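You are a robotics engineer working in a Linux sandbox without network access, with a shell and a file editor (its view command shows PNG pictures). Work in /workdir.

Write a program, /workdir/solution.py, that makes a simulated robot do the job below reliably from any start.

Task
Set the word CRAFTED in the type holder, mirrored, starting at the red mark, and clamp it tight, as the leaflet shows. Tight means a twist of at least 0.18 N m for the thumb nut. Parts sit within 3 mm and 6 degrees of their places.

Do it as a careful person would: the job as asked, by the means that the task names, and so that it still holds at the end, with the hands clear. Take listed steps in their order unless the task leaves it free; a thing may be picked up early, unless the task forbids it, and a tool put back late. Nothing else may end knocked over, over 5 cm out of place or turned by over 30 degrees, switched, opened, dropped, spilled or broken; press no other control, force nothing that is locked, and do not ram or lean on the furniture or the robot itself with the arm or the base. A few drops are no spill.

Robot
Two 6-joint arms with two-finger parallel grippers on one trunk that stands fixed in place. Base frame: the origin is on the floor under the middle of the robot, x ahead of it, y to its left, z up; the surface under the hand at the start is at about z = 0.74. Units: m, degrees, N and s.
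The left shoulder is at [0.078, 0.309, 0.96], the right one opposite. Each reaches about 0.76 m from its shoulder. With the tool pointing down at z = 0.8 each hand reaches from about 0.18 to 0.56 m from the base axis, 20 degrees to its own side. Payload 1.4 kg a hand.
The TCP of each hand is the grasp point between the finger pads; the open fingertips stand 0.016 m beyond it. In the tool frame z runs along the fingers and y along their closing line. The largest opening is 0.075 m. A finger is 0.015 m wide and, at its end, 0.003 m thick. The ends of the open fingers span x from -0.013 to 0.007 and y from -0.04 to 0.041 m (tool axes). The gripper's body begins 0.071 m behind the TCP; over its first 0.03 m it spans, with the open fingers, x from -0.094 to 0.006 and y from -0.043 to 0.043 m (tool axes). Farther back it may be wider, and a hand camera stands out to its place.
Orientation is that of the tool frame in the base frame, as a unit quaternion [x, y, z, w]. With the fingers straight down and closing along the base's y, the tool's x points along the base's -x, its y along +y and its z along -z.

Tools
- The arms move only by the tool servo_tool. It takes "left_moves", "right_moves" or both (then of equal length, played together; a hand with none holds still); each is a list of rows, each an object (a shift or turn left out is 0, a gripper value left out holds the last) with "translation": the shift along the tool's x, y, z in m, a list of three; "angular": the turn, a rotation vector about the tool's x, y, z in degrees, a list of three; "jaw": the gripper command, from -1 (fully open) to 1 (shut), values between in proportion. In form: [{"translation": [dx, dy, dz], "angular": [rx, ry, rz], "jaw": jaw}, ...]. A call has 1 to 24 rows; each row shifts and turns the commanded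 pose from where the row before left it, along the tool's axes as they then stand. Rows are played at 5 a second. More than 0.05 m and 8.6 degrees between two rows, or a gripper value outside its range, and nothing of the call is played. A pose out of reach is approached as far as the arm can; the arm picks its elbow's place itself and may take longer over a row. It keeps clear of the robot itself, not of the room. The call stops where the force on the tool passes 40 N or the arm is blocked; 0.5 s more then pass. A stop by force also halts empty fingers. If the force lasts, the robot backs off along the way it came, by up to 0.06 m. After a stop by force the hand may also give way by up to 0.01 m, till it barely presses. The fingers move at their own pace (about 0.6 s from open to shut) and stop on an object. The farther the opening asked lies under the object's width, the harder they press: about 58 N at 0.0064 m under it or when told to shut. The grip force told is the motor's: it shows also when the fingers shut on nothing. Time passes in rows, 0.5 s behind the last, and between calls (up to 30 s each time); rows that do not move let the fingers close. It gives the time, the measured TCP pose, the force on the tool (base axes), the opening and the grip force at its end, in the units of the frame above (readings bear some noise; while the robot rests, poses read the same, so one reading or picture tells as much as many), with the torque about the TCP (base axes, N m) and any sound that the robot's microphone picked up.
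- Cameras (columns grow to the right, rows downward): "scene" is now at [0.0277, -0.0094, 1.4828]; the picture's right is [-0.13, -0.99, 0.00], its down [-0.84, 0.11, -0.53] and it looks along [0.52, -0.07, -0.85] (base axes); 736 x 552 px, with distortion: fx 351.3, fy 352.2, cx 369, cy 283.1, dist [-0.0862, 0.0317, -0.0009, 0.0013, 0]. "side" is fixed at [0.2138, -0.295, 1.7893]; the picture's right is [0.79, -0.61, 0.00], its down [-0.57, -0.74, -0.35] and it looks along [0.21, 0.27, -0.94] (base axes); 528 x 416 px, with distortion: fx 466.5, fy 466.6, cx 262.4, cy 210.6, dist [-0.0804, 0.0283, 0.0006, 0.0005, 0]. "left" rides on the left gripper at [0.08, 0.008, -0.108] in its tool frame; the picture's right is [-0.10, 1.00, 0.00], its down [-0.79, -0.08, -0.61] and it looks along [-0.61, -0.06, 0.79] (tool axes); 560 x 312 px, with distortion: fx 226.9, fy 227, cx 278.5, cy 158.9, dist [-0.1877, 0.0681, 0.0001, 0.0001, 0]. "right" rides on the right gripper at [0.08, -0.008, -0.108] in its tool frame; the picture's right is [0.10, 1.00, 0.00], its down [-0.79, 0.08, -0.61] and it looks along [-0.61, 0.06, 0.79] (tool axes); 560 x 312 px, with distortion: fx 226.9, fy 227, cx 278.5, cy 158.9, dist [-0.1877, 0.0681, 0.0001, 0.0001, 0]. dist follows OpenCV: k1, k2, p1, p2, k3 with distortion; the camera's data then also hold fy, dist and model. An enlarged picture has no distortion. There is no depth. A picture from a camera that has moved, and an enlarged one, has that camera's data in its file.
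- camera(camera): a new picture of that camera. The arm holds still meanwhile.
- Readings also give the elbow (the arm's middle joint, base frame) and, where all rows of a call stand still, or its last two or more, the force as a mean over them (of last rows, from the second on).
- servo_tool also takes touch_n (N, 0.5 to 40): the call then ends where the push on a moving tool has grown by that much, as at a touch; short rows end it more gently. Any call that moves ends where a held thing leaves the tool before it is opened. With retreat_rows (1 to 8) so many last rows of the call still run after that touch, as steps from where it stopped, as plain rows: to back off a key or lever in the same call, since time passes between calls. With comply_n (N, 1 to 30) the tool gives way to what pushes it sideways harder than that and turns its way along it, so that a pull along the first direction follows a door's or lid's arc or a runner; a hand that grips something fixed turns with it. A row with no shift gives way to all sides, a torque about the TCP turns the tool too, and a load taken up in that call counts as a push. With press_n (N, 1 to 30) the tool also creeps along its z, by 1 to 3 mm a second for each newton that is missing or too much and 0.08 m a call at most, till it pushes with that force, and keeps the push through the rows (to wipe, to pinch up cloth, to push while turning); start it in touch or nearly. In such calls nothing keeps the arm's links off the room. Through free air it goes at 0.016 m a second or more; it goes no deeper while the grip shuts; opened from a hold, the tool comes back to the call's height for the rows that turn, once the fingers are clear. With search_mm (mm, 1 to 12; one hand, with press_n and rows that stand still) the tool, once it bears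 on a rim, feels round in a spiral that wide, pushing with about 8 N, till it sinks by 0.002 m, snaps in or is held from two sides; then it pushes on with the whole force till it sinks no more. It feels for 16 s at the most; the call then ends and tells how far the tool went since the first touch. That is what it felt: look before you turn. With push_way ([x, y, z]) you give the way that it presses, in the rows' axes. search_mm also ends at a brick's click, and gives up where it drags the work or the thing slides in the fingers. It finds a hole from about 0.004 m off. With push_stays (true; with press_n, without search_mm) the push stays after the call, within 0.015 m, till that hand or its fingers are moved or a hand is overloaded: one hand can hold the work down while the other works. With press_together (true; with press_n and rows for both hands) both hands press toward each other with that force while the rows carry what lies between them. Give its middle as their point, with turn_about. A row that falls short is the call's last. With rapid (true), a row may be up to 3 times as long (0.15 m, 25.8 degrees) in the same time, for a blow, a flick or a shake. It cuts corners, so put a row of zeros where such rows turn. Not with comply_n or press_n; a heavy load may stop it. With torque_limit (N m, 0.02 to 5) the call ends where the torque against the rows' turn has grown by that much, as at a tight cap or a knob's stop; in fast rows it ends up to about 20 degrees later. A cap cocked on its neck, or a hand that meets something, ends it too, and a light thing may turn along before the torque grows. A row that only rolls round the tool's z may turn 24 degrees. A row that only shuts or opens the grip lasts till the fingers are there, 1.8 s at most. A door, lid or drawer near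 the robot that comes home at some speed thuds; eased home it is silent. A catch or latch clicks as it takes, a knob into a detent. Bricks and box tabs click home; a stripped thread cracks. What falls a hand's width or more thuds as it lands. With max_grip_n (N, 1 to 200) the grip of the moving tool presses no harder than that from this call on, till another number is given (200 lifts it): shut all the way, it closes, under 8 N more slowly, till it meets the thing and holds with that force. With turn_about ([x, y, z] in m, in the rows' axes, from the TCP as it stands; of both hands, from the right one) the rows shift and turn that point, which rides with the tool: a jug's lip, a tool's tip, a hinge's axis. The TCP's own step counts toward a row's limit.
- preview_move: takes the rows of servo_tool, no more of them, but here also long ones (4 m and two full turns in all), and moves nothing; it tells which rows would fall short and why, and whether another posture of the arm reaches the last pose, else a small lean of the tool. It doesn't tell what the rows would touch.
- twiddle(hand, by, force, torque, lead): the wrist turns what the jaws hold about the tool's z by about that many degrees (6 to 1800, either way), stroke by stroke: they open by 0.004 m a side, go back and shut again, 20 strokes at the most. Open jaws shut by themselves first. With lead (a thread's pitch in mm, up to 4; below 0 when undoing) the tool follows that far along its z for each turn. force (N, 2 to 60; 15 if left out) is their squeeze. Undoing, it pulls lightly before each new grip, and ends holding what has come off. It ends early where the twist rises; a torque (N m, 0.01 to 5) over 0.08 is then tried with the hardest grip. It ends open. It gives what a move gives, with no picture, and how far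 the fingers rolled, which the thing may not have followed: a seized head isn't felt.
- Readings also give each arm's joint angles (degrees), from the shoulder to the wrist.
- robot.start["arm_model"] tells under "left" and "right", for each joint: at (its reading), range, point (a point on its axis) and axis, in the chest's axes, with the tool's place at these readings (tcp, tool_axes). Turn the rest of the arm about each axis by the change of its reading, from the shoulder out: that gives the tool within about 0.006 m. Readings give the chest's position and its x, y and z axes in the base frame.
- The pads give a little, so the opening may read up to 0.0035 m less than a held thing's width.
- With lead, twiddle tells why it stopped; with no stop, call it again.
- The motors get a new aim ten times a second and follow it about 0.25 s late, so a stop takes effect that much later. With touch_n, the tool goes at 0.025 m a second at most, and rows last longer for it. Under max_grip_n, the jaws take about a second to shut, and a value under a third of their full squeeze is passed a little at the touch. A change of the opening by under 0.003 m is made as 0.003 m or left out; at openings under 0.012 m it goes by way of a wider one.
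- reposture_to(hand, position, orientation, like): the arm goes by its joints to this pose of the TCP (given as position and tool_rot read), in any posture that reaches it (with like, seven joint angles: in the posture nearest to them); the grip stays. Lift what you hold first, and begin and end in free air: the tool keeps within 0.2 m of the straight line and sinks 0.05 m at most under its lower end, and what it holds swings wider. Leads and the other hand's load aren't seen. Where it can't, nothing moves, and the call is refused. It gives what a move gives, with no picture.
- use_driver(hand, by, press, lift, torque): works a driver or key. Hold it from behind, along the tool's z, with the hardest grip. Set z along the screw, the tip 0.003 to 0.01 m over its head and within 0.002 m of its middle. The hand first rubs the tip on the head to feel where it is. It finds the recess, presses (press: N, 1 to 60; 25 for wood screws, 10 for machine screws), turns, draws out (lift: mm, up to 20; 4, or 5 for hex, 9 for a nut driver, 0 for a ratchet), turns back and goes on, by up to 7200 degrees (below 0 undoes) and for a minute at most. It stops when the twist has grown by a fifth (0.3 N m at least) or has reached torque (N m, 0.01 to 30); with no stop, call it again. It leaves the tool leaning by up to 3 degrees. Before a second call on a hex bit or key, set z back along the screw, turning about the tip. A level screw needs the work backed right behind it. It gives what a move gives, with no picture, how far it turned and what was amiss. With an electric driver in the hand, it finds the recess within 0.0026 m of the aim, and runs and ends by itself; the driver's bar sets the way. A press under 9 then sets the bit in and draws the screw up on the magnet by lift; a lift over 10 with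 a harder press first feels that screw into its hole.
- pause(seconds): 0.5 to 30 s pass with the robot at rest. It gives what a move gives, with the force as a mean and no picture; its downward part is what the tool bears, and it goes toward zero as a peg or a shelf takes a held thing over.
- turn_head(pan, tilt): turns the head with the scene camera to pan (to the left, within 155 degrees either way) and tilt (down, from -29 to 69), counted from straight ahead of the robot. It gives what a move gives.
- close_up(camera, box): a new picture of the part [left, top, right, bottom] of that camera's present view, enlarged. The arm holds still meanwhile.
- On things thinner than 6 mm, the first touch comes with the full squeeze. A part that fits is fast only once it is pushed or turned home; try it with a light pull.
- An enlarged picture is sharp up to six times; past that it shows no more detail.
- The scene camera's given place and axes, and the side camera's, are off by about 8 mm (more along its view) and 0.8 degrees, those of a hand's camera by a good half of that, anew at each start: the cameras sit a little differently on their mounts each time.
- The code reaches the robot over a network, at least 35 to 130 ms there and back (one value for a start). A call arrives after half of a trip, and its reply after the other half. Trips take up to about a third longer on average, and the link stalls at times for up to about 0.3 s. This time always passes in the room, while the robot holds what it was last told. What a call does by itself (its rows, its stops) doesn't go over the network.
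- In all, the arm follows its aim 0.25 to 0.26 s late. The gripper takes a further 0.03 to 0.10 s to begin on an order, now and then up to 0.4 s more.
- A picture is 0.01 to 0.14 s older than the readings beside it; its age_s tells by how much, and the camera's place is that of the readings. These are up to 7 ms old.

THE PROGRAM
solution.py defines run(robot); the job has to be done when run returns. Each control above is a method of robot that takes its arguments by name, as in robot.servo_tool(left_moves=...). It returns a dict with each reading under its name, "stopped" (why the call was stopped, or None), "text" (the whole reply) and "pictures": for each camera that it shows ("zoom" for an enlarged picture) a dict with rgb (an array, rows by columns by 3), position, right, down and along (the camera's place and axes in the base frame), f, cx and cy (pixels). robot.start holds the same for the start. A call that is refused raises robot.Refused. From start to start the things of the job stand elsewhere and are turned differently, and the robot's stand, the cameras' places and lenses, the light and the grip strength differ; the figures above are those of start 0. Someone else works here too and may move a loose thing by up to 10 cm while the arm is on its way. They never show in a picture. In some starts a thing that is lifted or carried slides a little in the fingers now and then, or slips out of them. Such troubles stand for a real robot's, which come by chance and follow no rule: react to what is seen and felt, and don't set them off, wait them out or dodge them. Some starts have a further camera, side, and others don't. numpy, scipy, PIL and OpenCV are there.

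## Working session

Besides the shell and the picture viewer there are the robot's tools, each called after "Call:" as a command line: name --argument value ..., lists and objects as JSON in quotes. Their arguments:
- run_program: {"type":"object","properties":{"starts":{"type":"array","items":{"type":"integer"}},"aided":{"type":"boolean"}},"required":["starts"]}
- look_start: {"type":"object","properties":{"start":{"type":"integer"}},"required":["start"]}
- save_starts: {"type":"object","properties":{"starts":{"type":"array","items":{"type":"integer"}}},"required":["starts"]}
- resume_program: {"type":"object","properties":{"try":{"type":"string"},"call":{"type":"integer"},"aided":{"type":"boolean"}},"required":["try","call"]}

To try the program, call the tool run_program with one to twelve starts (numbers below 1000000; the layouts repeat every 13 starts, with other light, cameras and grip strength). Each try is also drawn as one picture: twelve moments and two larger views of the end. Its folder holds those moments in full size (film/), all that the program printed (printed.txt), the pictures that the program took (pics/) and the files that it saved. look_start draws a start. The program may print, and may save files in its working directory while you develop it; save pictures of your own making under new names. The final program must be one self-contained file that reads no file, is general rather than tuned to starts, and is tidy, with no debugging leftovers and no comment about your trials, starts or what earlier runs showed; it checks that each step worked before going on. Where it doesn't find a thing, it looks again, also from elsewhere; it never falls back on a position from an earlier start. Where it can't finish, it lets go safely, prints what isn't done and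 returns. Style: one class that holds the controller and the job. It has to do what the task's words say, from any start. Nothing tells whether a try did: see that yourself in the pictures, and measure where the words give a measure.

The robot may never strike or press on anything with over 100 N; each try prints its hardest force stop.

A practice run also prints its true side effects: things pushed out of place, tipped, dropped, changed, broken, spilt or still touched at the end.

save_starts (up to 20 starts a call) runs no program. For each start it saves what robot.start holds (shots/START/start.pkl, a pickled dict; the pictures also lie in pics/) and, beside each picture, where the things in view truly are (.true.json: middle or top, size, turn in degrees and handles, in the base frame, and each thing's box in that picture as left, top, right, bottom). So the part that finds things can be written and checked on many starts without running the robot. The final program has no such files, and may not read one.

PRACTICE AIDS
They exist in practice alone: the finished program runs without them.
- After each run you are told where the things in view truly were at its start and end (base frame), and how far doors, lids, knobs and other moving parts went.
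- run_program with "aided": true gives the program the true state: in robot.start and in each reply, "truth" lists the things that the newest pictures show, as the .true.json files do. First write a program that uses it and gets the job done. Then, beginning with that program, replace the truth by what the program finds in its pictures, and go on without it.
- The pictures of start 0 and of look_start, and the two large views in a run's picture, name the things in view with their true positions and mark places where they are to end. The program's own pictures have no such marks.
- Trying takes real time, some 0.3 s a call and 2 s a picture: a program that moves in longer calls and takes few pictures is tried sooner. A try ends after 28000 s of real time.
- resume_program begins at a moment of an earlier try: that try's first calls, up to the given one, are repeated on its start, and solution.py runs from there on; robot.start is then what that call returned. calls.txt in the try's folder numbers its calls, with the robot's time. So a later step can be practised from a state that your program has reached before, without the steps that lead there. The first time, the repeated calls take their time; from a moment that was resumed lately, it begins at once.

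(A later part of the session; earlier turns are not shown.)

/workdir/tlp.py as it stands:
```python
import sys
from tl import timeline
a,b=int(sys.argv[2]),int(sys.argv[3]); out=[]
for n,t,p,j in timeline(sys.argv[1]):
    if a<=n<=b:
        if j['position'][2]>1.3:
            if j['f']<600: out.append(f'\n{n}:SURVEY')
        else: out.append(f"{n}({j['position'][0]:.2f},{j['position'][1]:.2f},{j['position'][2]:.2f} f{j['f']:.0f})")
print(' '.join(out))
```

```bash
cd /workdir && cat src/h_hands.py
```

```text
    # ------------------------------------------------------------ taking and putting

    def check_face(self, item, view):
        """Make sure from close by that a standing letter is the one it was taken for, and turned as it seemed."""
        if item.name in GLYPHS and item.stance == "upright":
            face = apply(item.T, [0, 0, 0.03])
            match = read_face(view, face, face[2], 0.002, item.name)
            self.note("face", item.name, match.name, match.score, wrap(match.yaw - yaw_of(item.T)))
            if match.score > 0.55 and (match.name != item.name or abs(wrap(match.yaw - yaw_of(item.T))) > 45):
                setback(f"the {item.name} reads as something else from close by")

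    def close_in(self, arm, item, grip):
        """Bring the open fingers round a thing, looking and correcting until they are at the grip."""
        for attempt in range(6):
            if not self.settle(arm, self.joints_for(arm, item.T @ grip), 0.0018, 0.0013):
                setback(f"something stops the hand above the {item.name}")
            if not self.look(arm, item, 0.005, self.glance(arm, middle_of(item), 1.5 if item.name == "plate" else 3.5)):
                setback(f"the {item.name} isn't between the fingers")
            miss = gap(item.T @ grip, self.tool(arm))[:3] / (1 + 0.12 * attempt + 0.5 * (item.stance in LYING))
            self.note2("take", item.name, (miss * 1e3).round(1))
            if abs(miss[2]) < 0.0013 and np.linalg.norm(miss[:2]) < 0.002:
                return
        setback(f"the fingers don't get to the {item.name}")

    def take(self, arm, item, grip):
        """Pick a thing up; grip is the tool's pose in the thing's frame.

        Fingers that catch a piece's wide foot try again higher. On the thin plate they go deeper, or until they touch what is under it.
        """
        least, most = width_across(item, item.T @ grip)
        narrow, wide = (self.tightness((item.T @ grip)[None], most + 2 * spare, item)[0] for spare in (SPARE, AMPLE))
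        opening, item.sure = most + 2 * (AMPLE if wide < narrow + 0.3 else SPARE), False
        self.failed_grips.append(item.T @ grip)
        self.hover(arm, self.joints_for(arm, item.T @ grip), jaw=jaw_for(opening))
        view = self.glance(arm, middle_of(item), 1.5 if item.name == "plate" else 2.4)
        if not self.look(arm, item, 0.018, view):
            setback(f"the {item.name} isn't where it was")
        self.check_face(item, view)
        for rise in (0.0, 0.0025):
            self.close_in(arm, item, inv(item.T) @ shifted(item.T @ grip, rise * UP))
            if item.name == "plate":
                self.move(arm, self.upwards(arm, -0.004, 0.002))
            self.set_jaw(arm, 0, max_grip_n=40)
            if arm.opening < most + 0.001:
                break
            self.note("opening", arm.opening, least, most)
            self.relax(arm)
            self.set_jaw(arm, opening)
        if not least - 0.004 < arm.opening < most + 0.001:
            self.note("opening", arm.opening, least, most)
            setback(f"the grip on the {item.name} is wrong")
        arm.held, arm.hold, arm.hold_known = item, hold_on(item, self.tool(arm)), False
        item.T = self.tool(arm) @ arm.hold
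        self.loose = [other for other in self.loose if other is not item]
        self.relax(arm)
        self.move(arm, self.upwards(arm, 0.02, 0.005))
        if arm.opening < least - 0.004:
            setback(f"the {item.name} slipped out")
        self.failed_grips = []

    def lower(self, arm, depth):
        """Go down by depth and a little more; gives how much of the depth is left, below 0 if nothing bears the hand."""
        start = fk(arm.base, arm.read)[2, 3]
        self.move(arm, self.upwards(arm, -depth - 0.008, 0.003))
        return depth - (start - fk(arm.base, arm.read)[2, 3])

    def let_go(self, arm):
        self.relax(arm)
        self.set_jaw(arm, min(arm.opening + 2 * SPARE, 0.075))
        arm.held = None
        self.move(arm, self.upwards(arm, 0.03, 0.006))

    def feasible(self, arm, tool):
        """Whether the hand can bring what it holds to this pose of the tool."""
        return np.isfinite(self.reach_cost(arm, tool[None]) + self.tightness(tool[None], arm.opening, arm.held, 0.002))[0]

    def set_down(self, arm, rest):
        """Put the held thing down at about this pose. If it has slid in the fingers, the hand turns to make up for it where it can."""
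        tool = rest @ inv(arm.hold)
        self.travel(arm, self.joints_for(arm, tool))
        if self.look_at_held(arm, self.glance(arm, self.tool(arm)[:3, 3], 1.3 if arm.held.name == "plate" else 3)):
            tool = rest @ inv(arm.hold) if self.feasible(arm, rest @ inv(arm.hold)) else tool
        feet = [apply(T, arm.held.form.corners)[:, 2].min() for T in (rest, tool @ arm.hold)]
        self.settle(arm, lifted(arm.base, self.joints_for(arm, tool), 0.008 + feet[0] - feet[1]))
        if self.lower(arm, 0.008) < -0.005:
            self.lower(arm, 0.0)
        if arm.held.name == "nut":
            self.nut_rests.insert(0, tool @ arm.hold)
        self.let_go(arm)

    # ------------------------------------------------------------ setting things in the holder

    def offset(self, arm, place):
        """The held thing's pose as seen from its place in the holder."""
        return inv(self.holder.T @ place) @ self.tool(arm) @ arm.hold

    def sight_place(self, arm):
        """Measure the holder and the held thing in one picture."""
        view = self.glance(arm, (self.tool(arm) @ arm.hold)[:3, 3], 1.3 if arm.held.name == "plate" else 2.0)
        if not self.look_at_held(arm, view):
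            setback(f"the {arm.held.name} isn't in the fingers as it should be")
        if not self.look(arm, self.holder, 0.008, view):
            setback("the holder isn't where it was")

    def line_up(self, arm, place, height, tolerance):
        """Hold the thing at a height over its place in the holder, within a tolerance along and across the slot."""
        marks = HOLES * (arm.held.name == "plate")
        for attempt in range(8):
            if not self.feasible(arm, shifted(self.holder.T @ place, 0.003 * UP) @ inv(arm.hold)):
                setback(f"the {arm.held.name} can't be set the way it is held")
            self.settle(arm, self.joints_for(arm, shifted(self.holder.T @ place, height * UP) @ inv(arm.hold)), min(tolerance), 0.002)
            self.sight_place(arm)
            offset = self.offset(arm, place)
            self.note("line_up", arm.held.name, gap(pose(), offset))
            if np.all(np.abs(apply(offset, marks) - marks)[:, :2] < np.multiply(tolerance, 1 + 0.12 * attempt)) and lean_of(offset) < 3 + attempt / 2:
                return
        setback(f"the {arm.held.name} doesn't line up")

    def slide(self, arm, by):
        """Lead the held piece along the slot towards the red mark."""
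        self.relax(arm)
        tool = self.tool(arm)
        start = self.joints_for(arm, tool) - arm.read
        steps = between(np.zeros(3), self.holder.T[:3, 0] * by - 0.001 * UP, int(by / 0.002) + 1)
        self.move(arm, [self.joints_for(arm, shifted(tool, step)) - start for step in steps])

    def set_piece(self, arm, place):
        """Lower the held piece into the slot beside the last one and slide it up to that.

        The spacer has little room: it keeps away from the last letter, and if it lands on the slot's end it is slid off that.
        """
        name = arm.held.name
        push = packed(name)[0, 3] - place[0, 3] + 0.008
        for _ in range(4):
            if name == SPACER:
                self.line_up(arm, place, 0.033, (0.0015, 0.0015))
            self.line_up(arm, place, 0.015, (0.0018 if name == SPACER else 0.003, 0.0009))
            left = self.lower(arm, self.offset(arm, place)[2, 3])
            self.note("lowered", left)
            if name == SPACER and left > 0.004:
                self.slide(arm, push)
                left = self.lower(arm, self.offset(arm, place)[2, 3])
                self.note("lowered again", left)
            if left < 0.004:
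                self.slide(arm, push)
                return self.let_go(arm)
            self.relax(arm)
        setback(f"the {name} doesn't go into the slot")

    def wriggle(self, arm, tool, width):
        """Zigzag by width (mm) round a pose of the tool, by the swing and the wrist, while the shoulder leans lightly on what bears the hand."""
        q = self.joints_for(arm, tool)
        degrees_per_mm = MM / np.linalg.norm(jacobian(arm.base, q)[:3], axis=0)
        corners = [(0, 0)] + [(across, width * (-1) ** k) for k, across in enumerate(np.linspace(width, -width, 13))] + [(0, 0)]
        path = [[across, 10, 0, out, 0, 0] for (_, start), (across, end) in zip(corners, corners[1:]) for out in between(start, end, 4)]
        self.move(arm, list(q + degrees_per_mm * path))

    def set_plate(self, arm, place):
        """Work the held plate over the row and the studs, and let it go once the studs are in both holes."""
        def higher_hole():
            self.sight_place(arm)
            self.note("wriggled", gap(pose(), self.offset(arm, place)))
            return apply(self.offset(arm, place), HOLES)[:, 2].max()

        self.line_up(arm, place, 0.0165, (0.002, 0.002))
        for aside, width in ((0, 4.7), (0, 8.5), (-1.2, 4.7), (1.2, 4.7), (-1, 8.5), (1, 8.5)):
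            aim = place @ pose([aside * MM, 0, 0])
            self.line_up(arm, aim, 0.0115, (0.001, 0.001))
            self.wriggle(arm, shifted(self.holder.T @ aim, 0.008 * UP) @ inv(arm.hold), width)
            height = higher_hole()
            if 0.004 < height < 0.0073:
                self.lower(arm, 0.0)
                height = higher_hole()
            if height < 0.0058:
                return self.let_go(arm)
            self.relax(arm)
        setback("the plate doesn't go over the studs")

    def set_nut(self, arm, place):
        """Put the held nut on its stud. Where it lands on the stud's top, that known height corrects its seen distance."""
        for _ in range(8):
            self.line_up(arm, place, 0.0075, (0.0008, 0.0008))
            self.lower(arm, self.offset(arm, place)[2, 3] - 0.002)
            self.sight_place(arm)
            seen = self.offset(arm, place)[:3, 3]
            ray = self.offset(arm, place)[:3, :3] @ (inv(arm.hold) @ arm.eye)[:3, 3]
            height = seen[2] - ray[2] * (seen[:2] @ ray[:2]) / (ray[:2] @ ray[:2])
            self.note("nut lowered", (seen * 1e3).round(1), height)
            if height < -0.003:
                arm.hold, arm.refuge = arm.hold @ NUT_OVER, arm.refuge @ NUT_OVER
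                setback("the nut slides over the thread, so it is upside down")
            if height < 0.0016 and np.linalg.norm(seen[:2]) < 0.0025:
                return self.let_go(arm)
            step = ray / ray[2] * np.clip((STUD_TOP - THREAD_START) * MM - seen[2], -0.002, 0.002)
            arm.hold = arm.hold @ pose(step @ self.offset(arm, place)[:3, :3])
            self.relax(arm)
        setback("the nut doesn't go on its stud")

    def entry(self, name):
        """Where in the holder a piece is lowered: some way from the last one."""
        edge = apply(inv(self.holder.T), self.row[-1].T[:3, 3])[0] / MM - WIDTHS[self.row[-1].name] / 2 if self.row else SLOT_END
        return pose(np.array([edge - (2.5 if name == SPACER else 6) - WIDTHS[name] / 2, 0, SLOT_FLOOR]) * MM)

    def advance(self, item, place, finish):
        """Make one move with a thing: to its place in the holder, where finish sets it, or else to a free spot. False if there is none."""
        goal, top = self.holder.T @ place, apply(item.T, item.form.corners)[:, 2].max()
        for item.floor in FLOORS[FLOORS < top - 0.002]:
            if move := self.plan_plate(item, goal) if item is self.plate else self.plan(item, goal, finish is not None):
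                break
        else:
            move = self.plan_plate_detour(item) if item is self.plate else None
        if move is None:
            item.sure = False
            return False
        arm = move.arm
        self.note("advance", item.name, item.stance, arm.name, "direct" if move.rest is None else (move.rest[:2, 3].round(2), round(yaw_of(move.rest))), self.joints_for(arm, item.T @ move.grip).round().tolist())
        self.take(arm, item, move.grip)
        arm.refuge = self.refuge(arm, item)
        if move.rest is not None:
            self.set_down(arm, move.rest)
            self.detours += 1
            return True
        self.hover(arm, self.joints_for(arm, self.holder.T @ place @ inv(arm.hold)))
        if item.name != "plate":
            self.look_at_held(arm, self.glance(arm, self.tool(arm)[:3, 3], 3.5))
        self.sight_place(arm)
        finish(arm, place)
        return True

    # ------------------------------------------------------------ tightening

    def sweep(self, plan, start, end, sink=0.0):
        """Joints that turn the fingers round the nut from one heading to another, sinking meanwhile."""
        steps = between(np.array([start, 0]), np.array([end, sink]), int(abs(end - start) / 7.6) + 1)
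        return [self.joints_for(plan.arm, shifted(self.stroke_pose(plan.nut, yaw, plan.tilt), -depth * UP)) for yaw, depth in steps]

    def sight_nut(self, plan, reach):
        """Measure the holder and the nut on its stud; gives the nut's height in the holder (mm)."""
        view = self.glance(plan.arm, plan.nut.T[:3, 3], 2.0)
        if not (self.look(plan.arm, self.holder, reach, view) and self.look(plan.arm, plan.nut, 0.003, view)):
            setback("the nut isn't on its stud")
        return (inv(self.holder.T) @ plan.nut.T)[2, 3] / MM

    def wind_back(self, plan):
        """Bring the open fingers round the nut to the beginning of a stroke; gives the nut's height."""
        arm = plan.arm
        self.move(arm, self.sweep(plan, heading(-self.tool(arm)[:3, 0]), plan.first))
        height = self.sight_nut(plan, 0.005)
        for _ in range(3):
            start, = self.sweep(plan, plan.first, plan.first)
            if np.linalg.norm(gap(fk(arm.base, start), fk(arm.base, arm.read))[:3]) < 0.003:
                break
            self.settle(arm, start)
            height = self.sight_nut(plan, 0.005)
        return height

    def grip_nut(self, arm, force):
        self.set_jaw(arm, 0, max_grip_n=force)
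        if not 0.021 < arm.opening < 0.029:
            self.note("opening", arm.opening)
            setback("the grip on the nut is wrong")

    def run_down(self, plan):
        """Spin the nut down in quick strokes under a light grip, until it is near the plate or sinks no more."""
        heights, stroke = [self.wind_back(plan)], (plan.first - plan.last) / 360
        while heights[-1] > NUT_DOWN and (len(heights) < 6 or heights[-6] - heights[-1] > 2 * stroke):
            self.grip_nut(plan.arm, 25)
            self.move(plan.arm, self.sweep(plan, plan.first, plan.last, 0.002))
            self.set_jaw(plan.arm, NUT_ROOM)
            heights.append(self.wind_back(plan))
        self.note("heights", np.round(heights, 1).tolist())

    def feel_stroke(self, plan, stride):
        """One stroke under the full grip, in steps that get small as it resists. Gives the greatest twist beyond the joints' friction."""
        arm, yaw, twists = plan.arm, plan.first - 12, [0.0]
        self.move(arm, self.sweep(plan, plan.first, yaw))
        friction = np.clip(self.reply[arm.name + "_torque"][2], 0.06, 0.2)
        self.grip_nut(arm, 200)
        while yaw > plan.last and twists[-1] < TWIST and sum(twist > 0.1 for twist in twists) < 16:
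            step = stride if twists[-1] < 0.08 else 3
            self.move(arm, self.sweep(plan, yaw, yaw - step))
            yaw -= step
            twists.append(self.reply[arm.name + "_torque"][2] - friction)
        self.note("twists", friction, np.round(twists[1:], 2).tolist())
        self.relax(arm)
        self.set_jaw(arm, NUT_ROOM)
        return max(twists)

    def screw_down(self, side):
        """Turn a nut down its stud until it is tight on the plate."""
        plan = self.plan_strokes(self.nuts[side]) or setback("no hand can turn the nut")
        arm = plan.arm
        self.hover(arm, self.sweep(plan, plan.first, plan.first)[0], jaw=jaw_for(NUT_ROOM))
        self.sight_nut(plan, 0.018)
        self.turning = plan.nut
        self.settle(arm, self.sweep(plan, plan.first, plan.first)[0])
        self.run_down(plan)
        for _ in range(int(1800 / (plan.first - plan.last))):
            twist = self.feel_stroke(plan, 3 if side in self.tight else 7)
            height = self.wind_back(plan)
            self.note("stroke", twist, height)
            if twist > 0.8 * TWIST:
                if height > NUT_DOWN + 0.7:
                    setback("the nut binds before it is down")
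                return self.tight.append(side)
        setback("the nut doesn't get tight")

    # ------------------------------------------------------------ the order of the work

    def missing(self):
        """The steps that aren't done yet, in their order."""
        steps = [f"set the {name}" for name in ROW[len(self.row):]] + ["put the plate on"] * (not self.plate_on)
        return steps + ["put a nut on"] * (2 - len(self.nuts)) + ["tighten a nut"] * (len(TIGHTENING) - len(self.tight))

    def next_step(self):
        """Make the next move of the job. What lies on the holder and doesn't belong there yet is cleared away first."""
        if len(self.nuts) == 2:
            self.screw_down(TIGHTENING[len(self.tight)])
            return
        self.tight = []
        if len(self.row) < len(ROW):
            place, finish = self.entry(ROW[len(self.row)]), self.set_piece
            item = self.find(ROW[len(self.row)], self.holder.T)
        elif not self.plate_on:
            place, finish = pose([-0.4 * MM, 0, (PLATE_SEAT + 6) * MM]), self.set_plate
            item = self.plate or self.look_around() or self.plate or setback("the plate is not to be seen")
        else:
            place, finish = pose([(-1 if 1 in self.nuts else 1) * STUD_AT * MM, 0, THREAD_START * MM]), self.set_nut
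            item = self.find_nut(self.holder.T @ place)
        strays = [other for other in self.loose if other is not item and other.name != "unknown" and other.support > 0.5 and self.on_holder(other, 0)]
        if not any(self.advance(other, place, None) for other in strays) and not self.advance(item, place, finish):
            setback(f"no hand can get at the {item.name}")

    def free_hands(self):
        """Put down what a hand still holds, and open fingers that are shut on something."""
        for arm in self.arms:
            if arm.held and arm.opening > 0.006 and arm.refuge is not None:
                rest, arm.refuge = arm.refuge, None
                self.relax(arm)
                self.set_down(arm, rest)
            elif arm.held or self.reply[arm.name + "_gripper_force"] > 5:
                self.let_go(arm)

    def work(self):
        """Go on step by step until a look at the table shows the job done, or too many steps in a row have brought nothing."""
        fewest, relapses = len(self.missing()), 0
        while self.stalls < PATIENCE:
            detours = self.detours
            try:
                self.free_hands()
                self.survey()
                self.note("survey", len(self.missing()), [(item.name, item.stance[0], round(item.support, 2)) for item in self.loose if item.stance != "upright" or not item.sure])
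                if not self.missing():
                    return
                if len(self.missing()) < fewest:
                    fewest, self.stalls, self.detours, detours = len(self.missing()), 0, 0, 0
                elif len(self.missing()) > fewest and relapses < 3:
                    fewest, relapses = len(self.missing()), relapses + 1
                for arm in self.arms:
                    self.calibrate(arm)
                self.next_step()
            except (InterruptedError, self.robot.Refused) as trouble:
                print(f"Looking again, as {trouble}.")
            self.stalls += self.detours == detours or self.detours > 4
        self.give_up()

    def give_up(self):
        """Leave the hands empty and clear, and tell what isn't done."""
        for _ in range(4):
            with suppress(InterruptedError, self.robot.Refused):
                self.free_hands()
                for arm in self.arms:
                    self.park(arm)
        print("Not done:", ", ".join(self.missing()) or "the last look at the work")
```

```bash
cd /workdir && ls runs | tail -15; ls runs/074_start145; cat runs/074_start145/printed.txt | head -60; python3 tlp.py 074_start145 220 420; cat t29.py; cat t30.py; cat tl.py
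```

```text
071_start141
072_start131
073_start131
074_start142
074_start143
074_start144
074_start145
074_start146
074_start147
074_start148
074_start149
074_start150
074_start151
074_start152
074_start153
calls.txt
film
film.png
pics
printed.txt
solution.py
Looking again, as the right arm stopped in row 6 (right hand): the held thing left the tool; the commanded pose is now the measured one.
Looking again, as something stops the hand above the brass.
Looking again, as no hand can get at the brass.
Looking again, as the brass isn't between the fingers.
Looking again, as the left arm stopped in row 7 (left hand): the held thing left the tool; the commanded pose is now the measured one.
Looking again, as no hand can get at the brass.
Looking again, as the brass isn't where it was.
Looking again, as the A is not to be seen.
Looking again, as something stops the hand above the brass.
Looking again, as the brass isn't where it was.
Looking again, as something stops the hand above the brass.
Looking again, as no hand can get at the brass.
Not done: set the A, set the F, set the T, set the E, set the D, set the spacer, put the plate on, put a nut on, put a nut on, tighten a nut, tighten a nut, tighten a nut

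226:SURVEY 233(0.31,0.24,0.92 f454) 236(0.31,0.30,0.89 f492) 238(0.32,0.30,0.85 f768) 243(0.39,-0.02,0.90 f650) 
252:SURVEY 259(0.25,-0.14,0.92 f455) 264(0.33,0.12,1.07 f237) 267(0.38,0.28,1.07 f237) 268(0.38,0.28,1.07 f479) 269(0.38,0.28,1.07 f478) 272(0.35,0.44,1.07 f237) 273(0.35,0.44,1.07 f478) 278(0.33,-0.12,1.07 f237) 279(0.33,-0.12,1.07 f491) 280(0.33,-0.12,1.07 f478) 283(0.38,-0.28,1.07 f237) 284(0.38,-0.28,1.07 f486) 287(0.35,-0.44,1.07 f237) 288(0.35,-0.44,1.07 f479) 293(0.39,0.17,0.92 f454) 296(0.40,0.26,0.92 f456) 299(0.36,0.27,0.92 f454) 302(0.56,0.13,0.82 f440) 305(0.51,0.19,0.86 f446) 
308:SURVEY 315(0.52,0.15,0.84 f442) 318(0.53,0.13,0.84 f478) 325(0.54,0.10,0.81 f762) 
329:SURVEY 335(0.25,-0.26,0.91 f455) 340(0.35,-0.03,0.82 f473) 344(0.34,-0.03,0.77 f765) 
354:SURVEY 360(0.33,0.12,1.07 f237) 361(0.33,0.12,1.07 f488) 362(0.33,0.12,1.07 f492) 365(0.38,0.28,1.07 f237) 366(0.38,0.28,1.07 f479) 369(0.35,0.44,1.07 f237) 370(0.35,0.44,1.07 f478) 375(0.32,-0.12,1.07 f237) 376(0.32,-0.12,1.07 f494) 377(0.32,-0.12,1.07 f479) 380(0.38,-0.28,1.07 f237) 383(0.35,-0.44,1.07 f237) 384(0.35,-0.44,1.07 f479) 389(0.41,0.10,0.92 f454) 
392:SURVEY 398(0.32,0.12,1.07 f237) 399(0.32,0.12,1.07 f489) 400(0.32,0.12,1.07 f494) 403(0.38,0.28,1.07 f237) 404(0.38,0.28,1.07 f479) 405(0.38,0.28,1.07 f478) 408(0.35,0.44,1.07 f237) 413(0.33,-0.12,1.07 f237) 414(0.33,-0.12,1.07 f491) 415(0.33,-0.12,1.07 f478) 418(0.38,-0.28,1.07 f237) 419(0.38,-0.28,1.07 f479)
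import sys, pickle, json, cv2, numpy as np, glob
from tl import timeline
src=open(sys.argv[1] if __name__=='__main__' else 'final.py').read(); exec(src)
def pic(p,j):
    d=dict(j); d['rgb']=cv2.imread(p)[:,:,::-1]; return d
class Fake:
    Refused=KeyError
    def __init__(s,run):
        s.tl=timeline(run); s.start=pickle.load(open(sorted(glob.glob('shots/*/start.pkl'))[0],'rb'))
        j=json.load(open(sorted(glob.glob(f'runs/{run}/pics/*_scene.json'))[-1])); s.scene=pic(sorted(glob.glob(f'runs/{run}/pics/*_scene.png'))[-1],j); s.start['pictures']['scene']=s.scene
        s.wides=[k for k,(n,t,p,j) in enumerate(s.tl) if j['position'][2]>1.3 and j['f']<600]
    def turn_head(s,**k): return {}
    def camera(s,camera): return {'pictures':{'scene':s.scene}}
    def at(s,k):
        s.views=[]
        while k<len(s.tl) and s.tl[k][3]['position'][2]>1.3 and (not s.views or s.tl[k][3]['f']>600): s.views.append(s.tl[k]); k+=1
    def close_up(s,camera,box):
        if box[2]-box[0]>300: return {'pictures':{'zoom':pic(*s.views[0][2:])}}
        L=s.scene; K=np.array([[L['f'],0,L['cx']],[0,L['fy'],L['cy']],[0,0,1]])
        c=cv2.undistortPoints(np.array([[[(box[0]+box[2])/2,(box[1]+box[3])/2]]]),K,np.array(L['dist']))[0,0]
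        v=min(s.views[1:],key=lambda v:np.hypot(v[3]['cx']+v[3]['f']*c[0]-368,v[3]['cy']+v[3]['f']*c[1]-276))
        return {'pictures':{'zoom':pic(*v[2:])}}
def make(run):
    r=Fake(run); J=Typesetter(r)
    J.park=lambda a:(setattr(a,'read',np.array([40*a.outward,-5,105,73,0,0])),setattr(a,'parked',True))
    return r,J
if __name__=='__main__':
    run=sys.argv[2]; r,J=make(run)
    for k in r.wides:
        n=r.tl[k][0]
        if len(sys.argv)>3 and not (k==r.wides[0] or int(sys.argv[3])<=n<=int(sys.argv[4])): continue
        r.at(k)
        try: J.survey()
        except InterruptedError as e: print(e)
        print(n,len(J.row),J.plate_on,len(J.nuts),[(i.name,i.stance[0],middle_of(i).round(3).tolist(),round(i.support,2),'ON'*bool(J.on_holder(i,0))) for i in J.loose],flush=True)
import sys; a=sys.argv[1:]; sys.argv=['x']
from t29 import *
run=a[0]; r,J=make(run)
def dbg(J,view):
    holder=J.holder.T; prev=[]
    for name in ROW:
        if name in GLYPHS:
            T0=holder@packed(name)
            ms=[read_face(view,apply(T0,[-s,0,0]),T0[2,3]+0.03,0.004,name) for s in (0.001,0.007)]
            print('  ',name,[(m.name,round(m.score,2),round(wrap(m.yaw-yaw_of(T0))),(apply(inv(T0),[*m.place,0])[:2]*1e3).round(1).tolist()) for m in ms],end=' ')
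        form,T=piece_shape(name),J.face_in_slot(view,name) if name in GLYPHS else holder@packed(name)
        if T is None: print(); break
        covers=[(J.holder.form,holder),(plate_shape(),holder@pose([0,0,PLATE_SEAT*MM]))]+prev[-1:]
        found=fit(view,form,T,spread_of([0.003,0.003,0.0001],[0.3,0.3,3]),covers,0.003*(name==SPACER))
        x,y,_=apply(inv(holder@packed(name)),found.T[:3,3]); prev.append((form,holder@packed(name)@pose([x,0,0])))
        print(round(found.support,2),round(x*1e3,1),round(y*1e3,1))
orig=J.read_row
for k in r.wides:
    n=r.tl[k][0]
    if not (k==r.wides[0] or int(a[1])<=n<=int(a[2])): continue
    r.at(k); J.read_row=lambda v:(n>20 and dbg(J,v),orig(v)); J.survey()
    print(n,len(J.row),[(i.name,i.stance[0],round(i.support,2),'ON'*bool(J.on_holder(i,0))) for i in J.loose],flush=True)
import sys, glob, json, cv2, numpy as np
def timeline(run):
    calls=[l.split() for l in open(f'runs/{run}/calls.txt') if l.split()[-1]=='close_up']
    pics=sorted(glob.glob(f'runs/{run}/pics/*_zoom.png'), key=lambda f:int(f.split('/')[-1].split('_')[0]))
    assert len(calls)==len(pics),(len(calls),len(pics))
    return [(int(c[0]),float(c[1]),p,json.load(open(p[:-4]+'.json'))) for c,p in zip(calls,pics)]
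if __name__=='__main__':
    run,a,b=sys.argv[1],int(sys.argv[2]),int(sys.argv[3]); cols=int(sys.argv[4]) if len(sys.argv)>4 else 4
    w=1500//cols; h=w*312//560; ims=[]
    for n,t,p,j in timeline(run):
        if a<=n<=b:
            im=cv2.imread(p)
            if im.shape[1]==736: im=im[71:481]
            im=cv2.resize(im,(w,h),interpolation=cv2.INTER_AREA); cv2.putText(im,f'{n} t{t:.0f}',(3,14),0,0.5,(255,0,255),2); ims.append(im)
    while len(ims)%cols: ims.append(ims[0]*0)
    cv2.imwrite('m.png',np.vstack([np.hstack(ims[i:i+cols]) for i in range(0,len(ims),cols)])); print(len(ims))
```

```bash
cd /workdir && python3 tl.py 074_start145 226 260 4; python3 t29.py final.py 074_start145 200 420
```

```text
16
7 0 False 0 [('brass', 's', [0.409, 0.226, 0.747], 0.72, ''), ('G', 'u', [0.515, 0.277, 0.761], 0.94, ''), ('C', 'u', [0.524, 0.338, 0.761], 0.82, ''), ('R', 'u', [0.695, 0.286, 0.755], 1.02, ''), ('P', 'u', [0.463, 0.284, 0.761], 0.9, ''), ('T', 'u', [0.501, 0.179, 0.761], 0.76, ''), ('D', 'u', [0.576, 0.208, 0.761], 1.03, ''), ('E', 'u', [0.489, 0.326, 0.761], 0.96, ''), ('F', 'u', [0.565, 0.138, 0.755], 0.93, ''), ('nut', 'u', [0.43, -0.024, 0.745], 0.65, ''), ('nut', 'u', [0.504, -0.232, 0.751], 0.7, ''), ('spacer', 'u', [0.566, -0.089, 0.752], 0.76, '')]
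226 2 False 0 [('brass', 's', [0.41, 0.227, 0.747], 0.72, ''), ('G', 'u', [0.515, 0.277, 0.761], 0.94, ''), ('P', 'u', [0.463, 0.284, 0.761], 0.91, ''), ('D', 'u', [0.576, 0.208, 0.761], 1.04, ''), ('F', 'u', [0.565, 0.138, 0.755], 0.92, ''), ('E', 'u', [0.489, 0.326, 0.761], 0.81, ''), ('T', 'u', [0.501, 0.179, 0.761], 0.77, ''), ('nut', 'u', [0.43, -0.024, 0.745], 0.68, ''), ('nut', 'u', [0.504, -0.232, 0.751], 0.68, ''), ('spacer', 'u', [0.566, -0.089, 0.752], 0.77, '')]
252 2 False 0 [('D', 'u', [0.576, 0.208, 0.761], 1.04, ''), ('E', 'u', [0.489, 0.326, 0.761], 0.81, ''), ('T', 'u', [0.501, 0.179, 0.761], 0.77, ''), ('nut', 'u', [0.43, -0.024, 0.745], 0.68, ''), ('nut', 'u', [0.504, -0.232, 0.751], 0.68, ''), ('spacer', 'u', [0.566, -0.089, 0.752], 0.77, ''), ('brass', 's', [0.348, -0.126, 0.747], 0.64, ''), ('G', 'u', [0.515, 0.277, 0.761], 0.94, ''), ('P', 'u', [0.463, 0.284, 0.761], 0.91, ''), ('F', 'u', [0.565, 0.138, 0.755], 0.92, '')]
308 2 False 0 [('D', 'u', [0.576, 0.208, 0.761], 1.04, ''), ('nut', 'u', [0.43, -0.024, 0.745], 0.68, ''), ('nut', 'u', [0.504, -0.232, 0.751], 0.68, ''), ('spacer', 'u', [0.566, -0.089, 0.752], 0.77, ''), ('G', 'u', [0.515, 0.277, 0.761], 0.94, ''), ('F', 'u', [0.565, 0.138, 0.755], 0.92, ''), ('brass', 's', [0.284, -0.165, 0.747], 0.69, ''), ('P', 'u', [0.463, 0.284, 0.761], 0.91, ''), ('E', 'u', [0.489, 0.326, 0.761], 0.83, ''), ('T', 'u', [0.501, 0.179, 0.761], 0.79, '')]
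329 2 False 0 [('D', 'u', [0.576, 0.208, 0.761], 1.04, ''), ('nut', 'u', [0.43, -0.024, 0.745], 0.68, ''), ('nut', 'u', [0.504, -0.232, 0.751], 0.68, ''), ('spacer', 'u', [0.566, -0.089, 0.752], 0.77, ''), ('brass', 's', [0.284, -0.165, 0.747], 0.69, ''), ('E', 'u', [0.489, 0.326, 0.761], 0.83, ''), ('G', 'u', [0.515, 0.277, 0.761], 0.95, ''), ('P', 'u', [0.463, 0.284, 0.761], 0.91, ''), ('F', 'u', [0.565, 0.138, 0.755], 0.93, ''), ('T', 'u', [0.501, 0.179, 0.761], 0.79, '')]
354 2 False 0 [('D', 'u', [0.576, 0.208, 0.761], 1.04, ''), ('nut', 'u', [0.43, -0.024, 0.745], 0.68, ''), ('nut', 'u', [0.504, -0.232, 0.751], 0.68, ''), ('spacer', 'u', [0.566, -0.089, 0.752], 0.77, ''), ('G', 'u', [0.515, 0.277, 0.761], 0.94, ''), ('P', 'u', [0.463, 0.284, 0.761], 0.9, ''), ('F', 'u', [0.565, 0.138, 0.755], 0.92, ''), ('E', 'u', [0.489, 0.326, 0.761], 0.83, ''), ('T', 'u', [0.501, 0.179, 0.761], 0.77, '')]
392 2 False 0 [('D', 'u', [0.576, 0.208, 0.761], 1.04, ''), ('nut', 'u', [0.43, -0.024, 0.745], 0.68, ''), ('nut', 'u', [0.504, -0.232, 0.751], 0.68, ''), ('spacer', 'u', [0.566, -0.089, 0.752], 0.77, ''), ('G', 'u', [0.515, 0.277, 0.761], 0.94, ''), ('P', 'u', [0.463, 0.284, 0.761], 0.9, ''), ('E', 'u', [0.489, 0.326, 0.761], 0.83, ''), ('F', 'u', [0.565, 0.138, 0.755], 0.93, ''), ('T', 'u', [0.501, 0.179, 0.761], 0.78, '')]
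```

View /workdir/m.png

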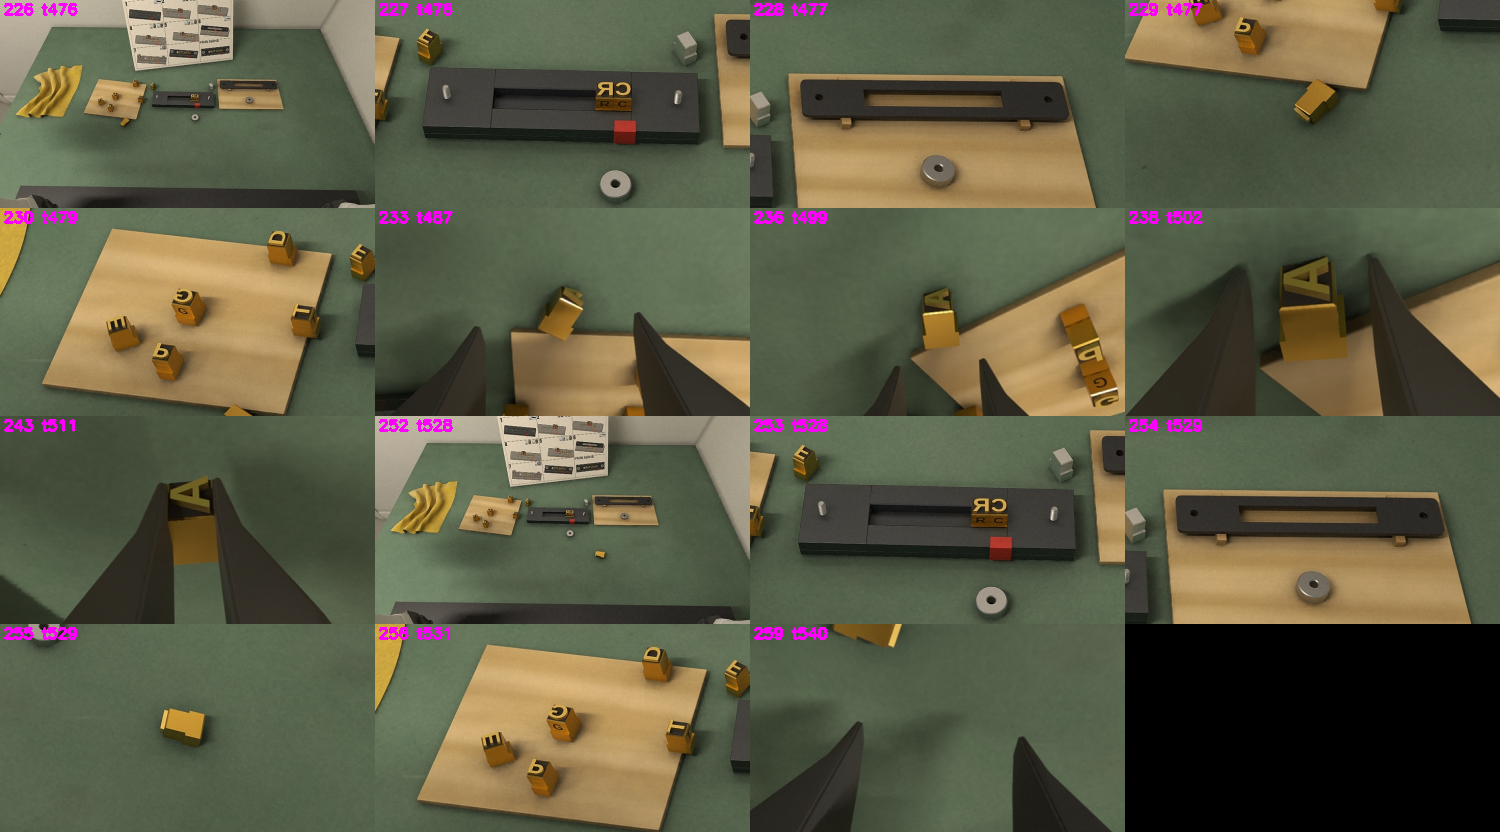

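```bash
cd /workdir && python3 tl.py 074_start145 264 360 6; sed -n 325,356p runs/074_start145/calls.txt
```

```text
42
325 728.5 s close_up
326 731.2 s servo_tool
327 736.5 s servo_tool
328 737.3 s reposture_to
329 737.4 s close_up
330 737.6 s close_up
331 738.0 s close_up
332 738.3 s close_up
333 743.2 s servo_tool
334 746.8 s servo_tool
335 746.9 s close_up
336 757.8 s servo_tool
337 758.6 s reposture_to
338 764.0 s servo_tool
339 767.5 s servo_tool
340 767.6 s close_up
341 770.7 s servo_tool
342 774.3 s servo_tool
343 777.9 s servo_tool
344 778.0 s close_up
345 781.4 s servo_tool
346 782.1 s servo_tool
347 783.8 s servo_tool
348 786.2 s servo_tool
349 787.0 s servo_tool
350 789.2 s servo_tool
351 791.0 s servo_tool
352 796.1 s servo_tool
353 797.0 s reposture_to
354 797.0 s close_up
355 797.2 s close_up
356 797.6 s close_up
```

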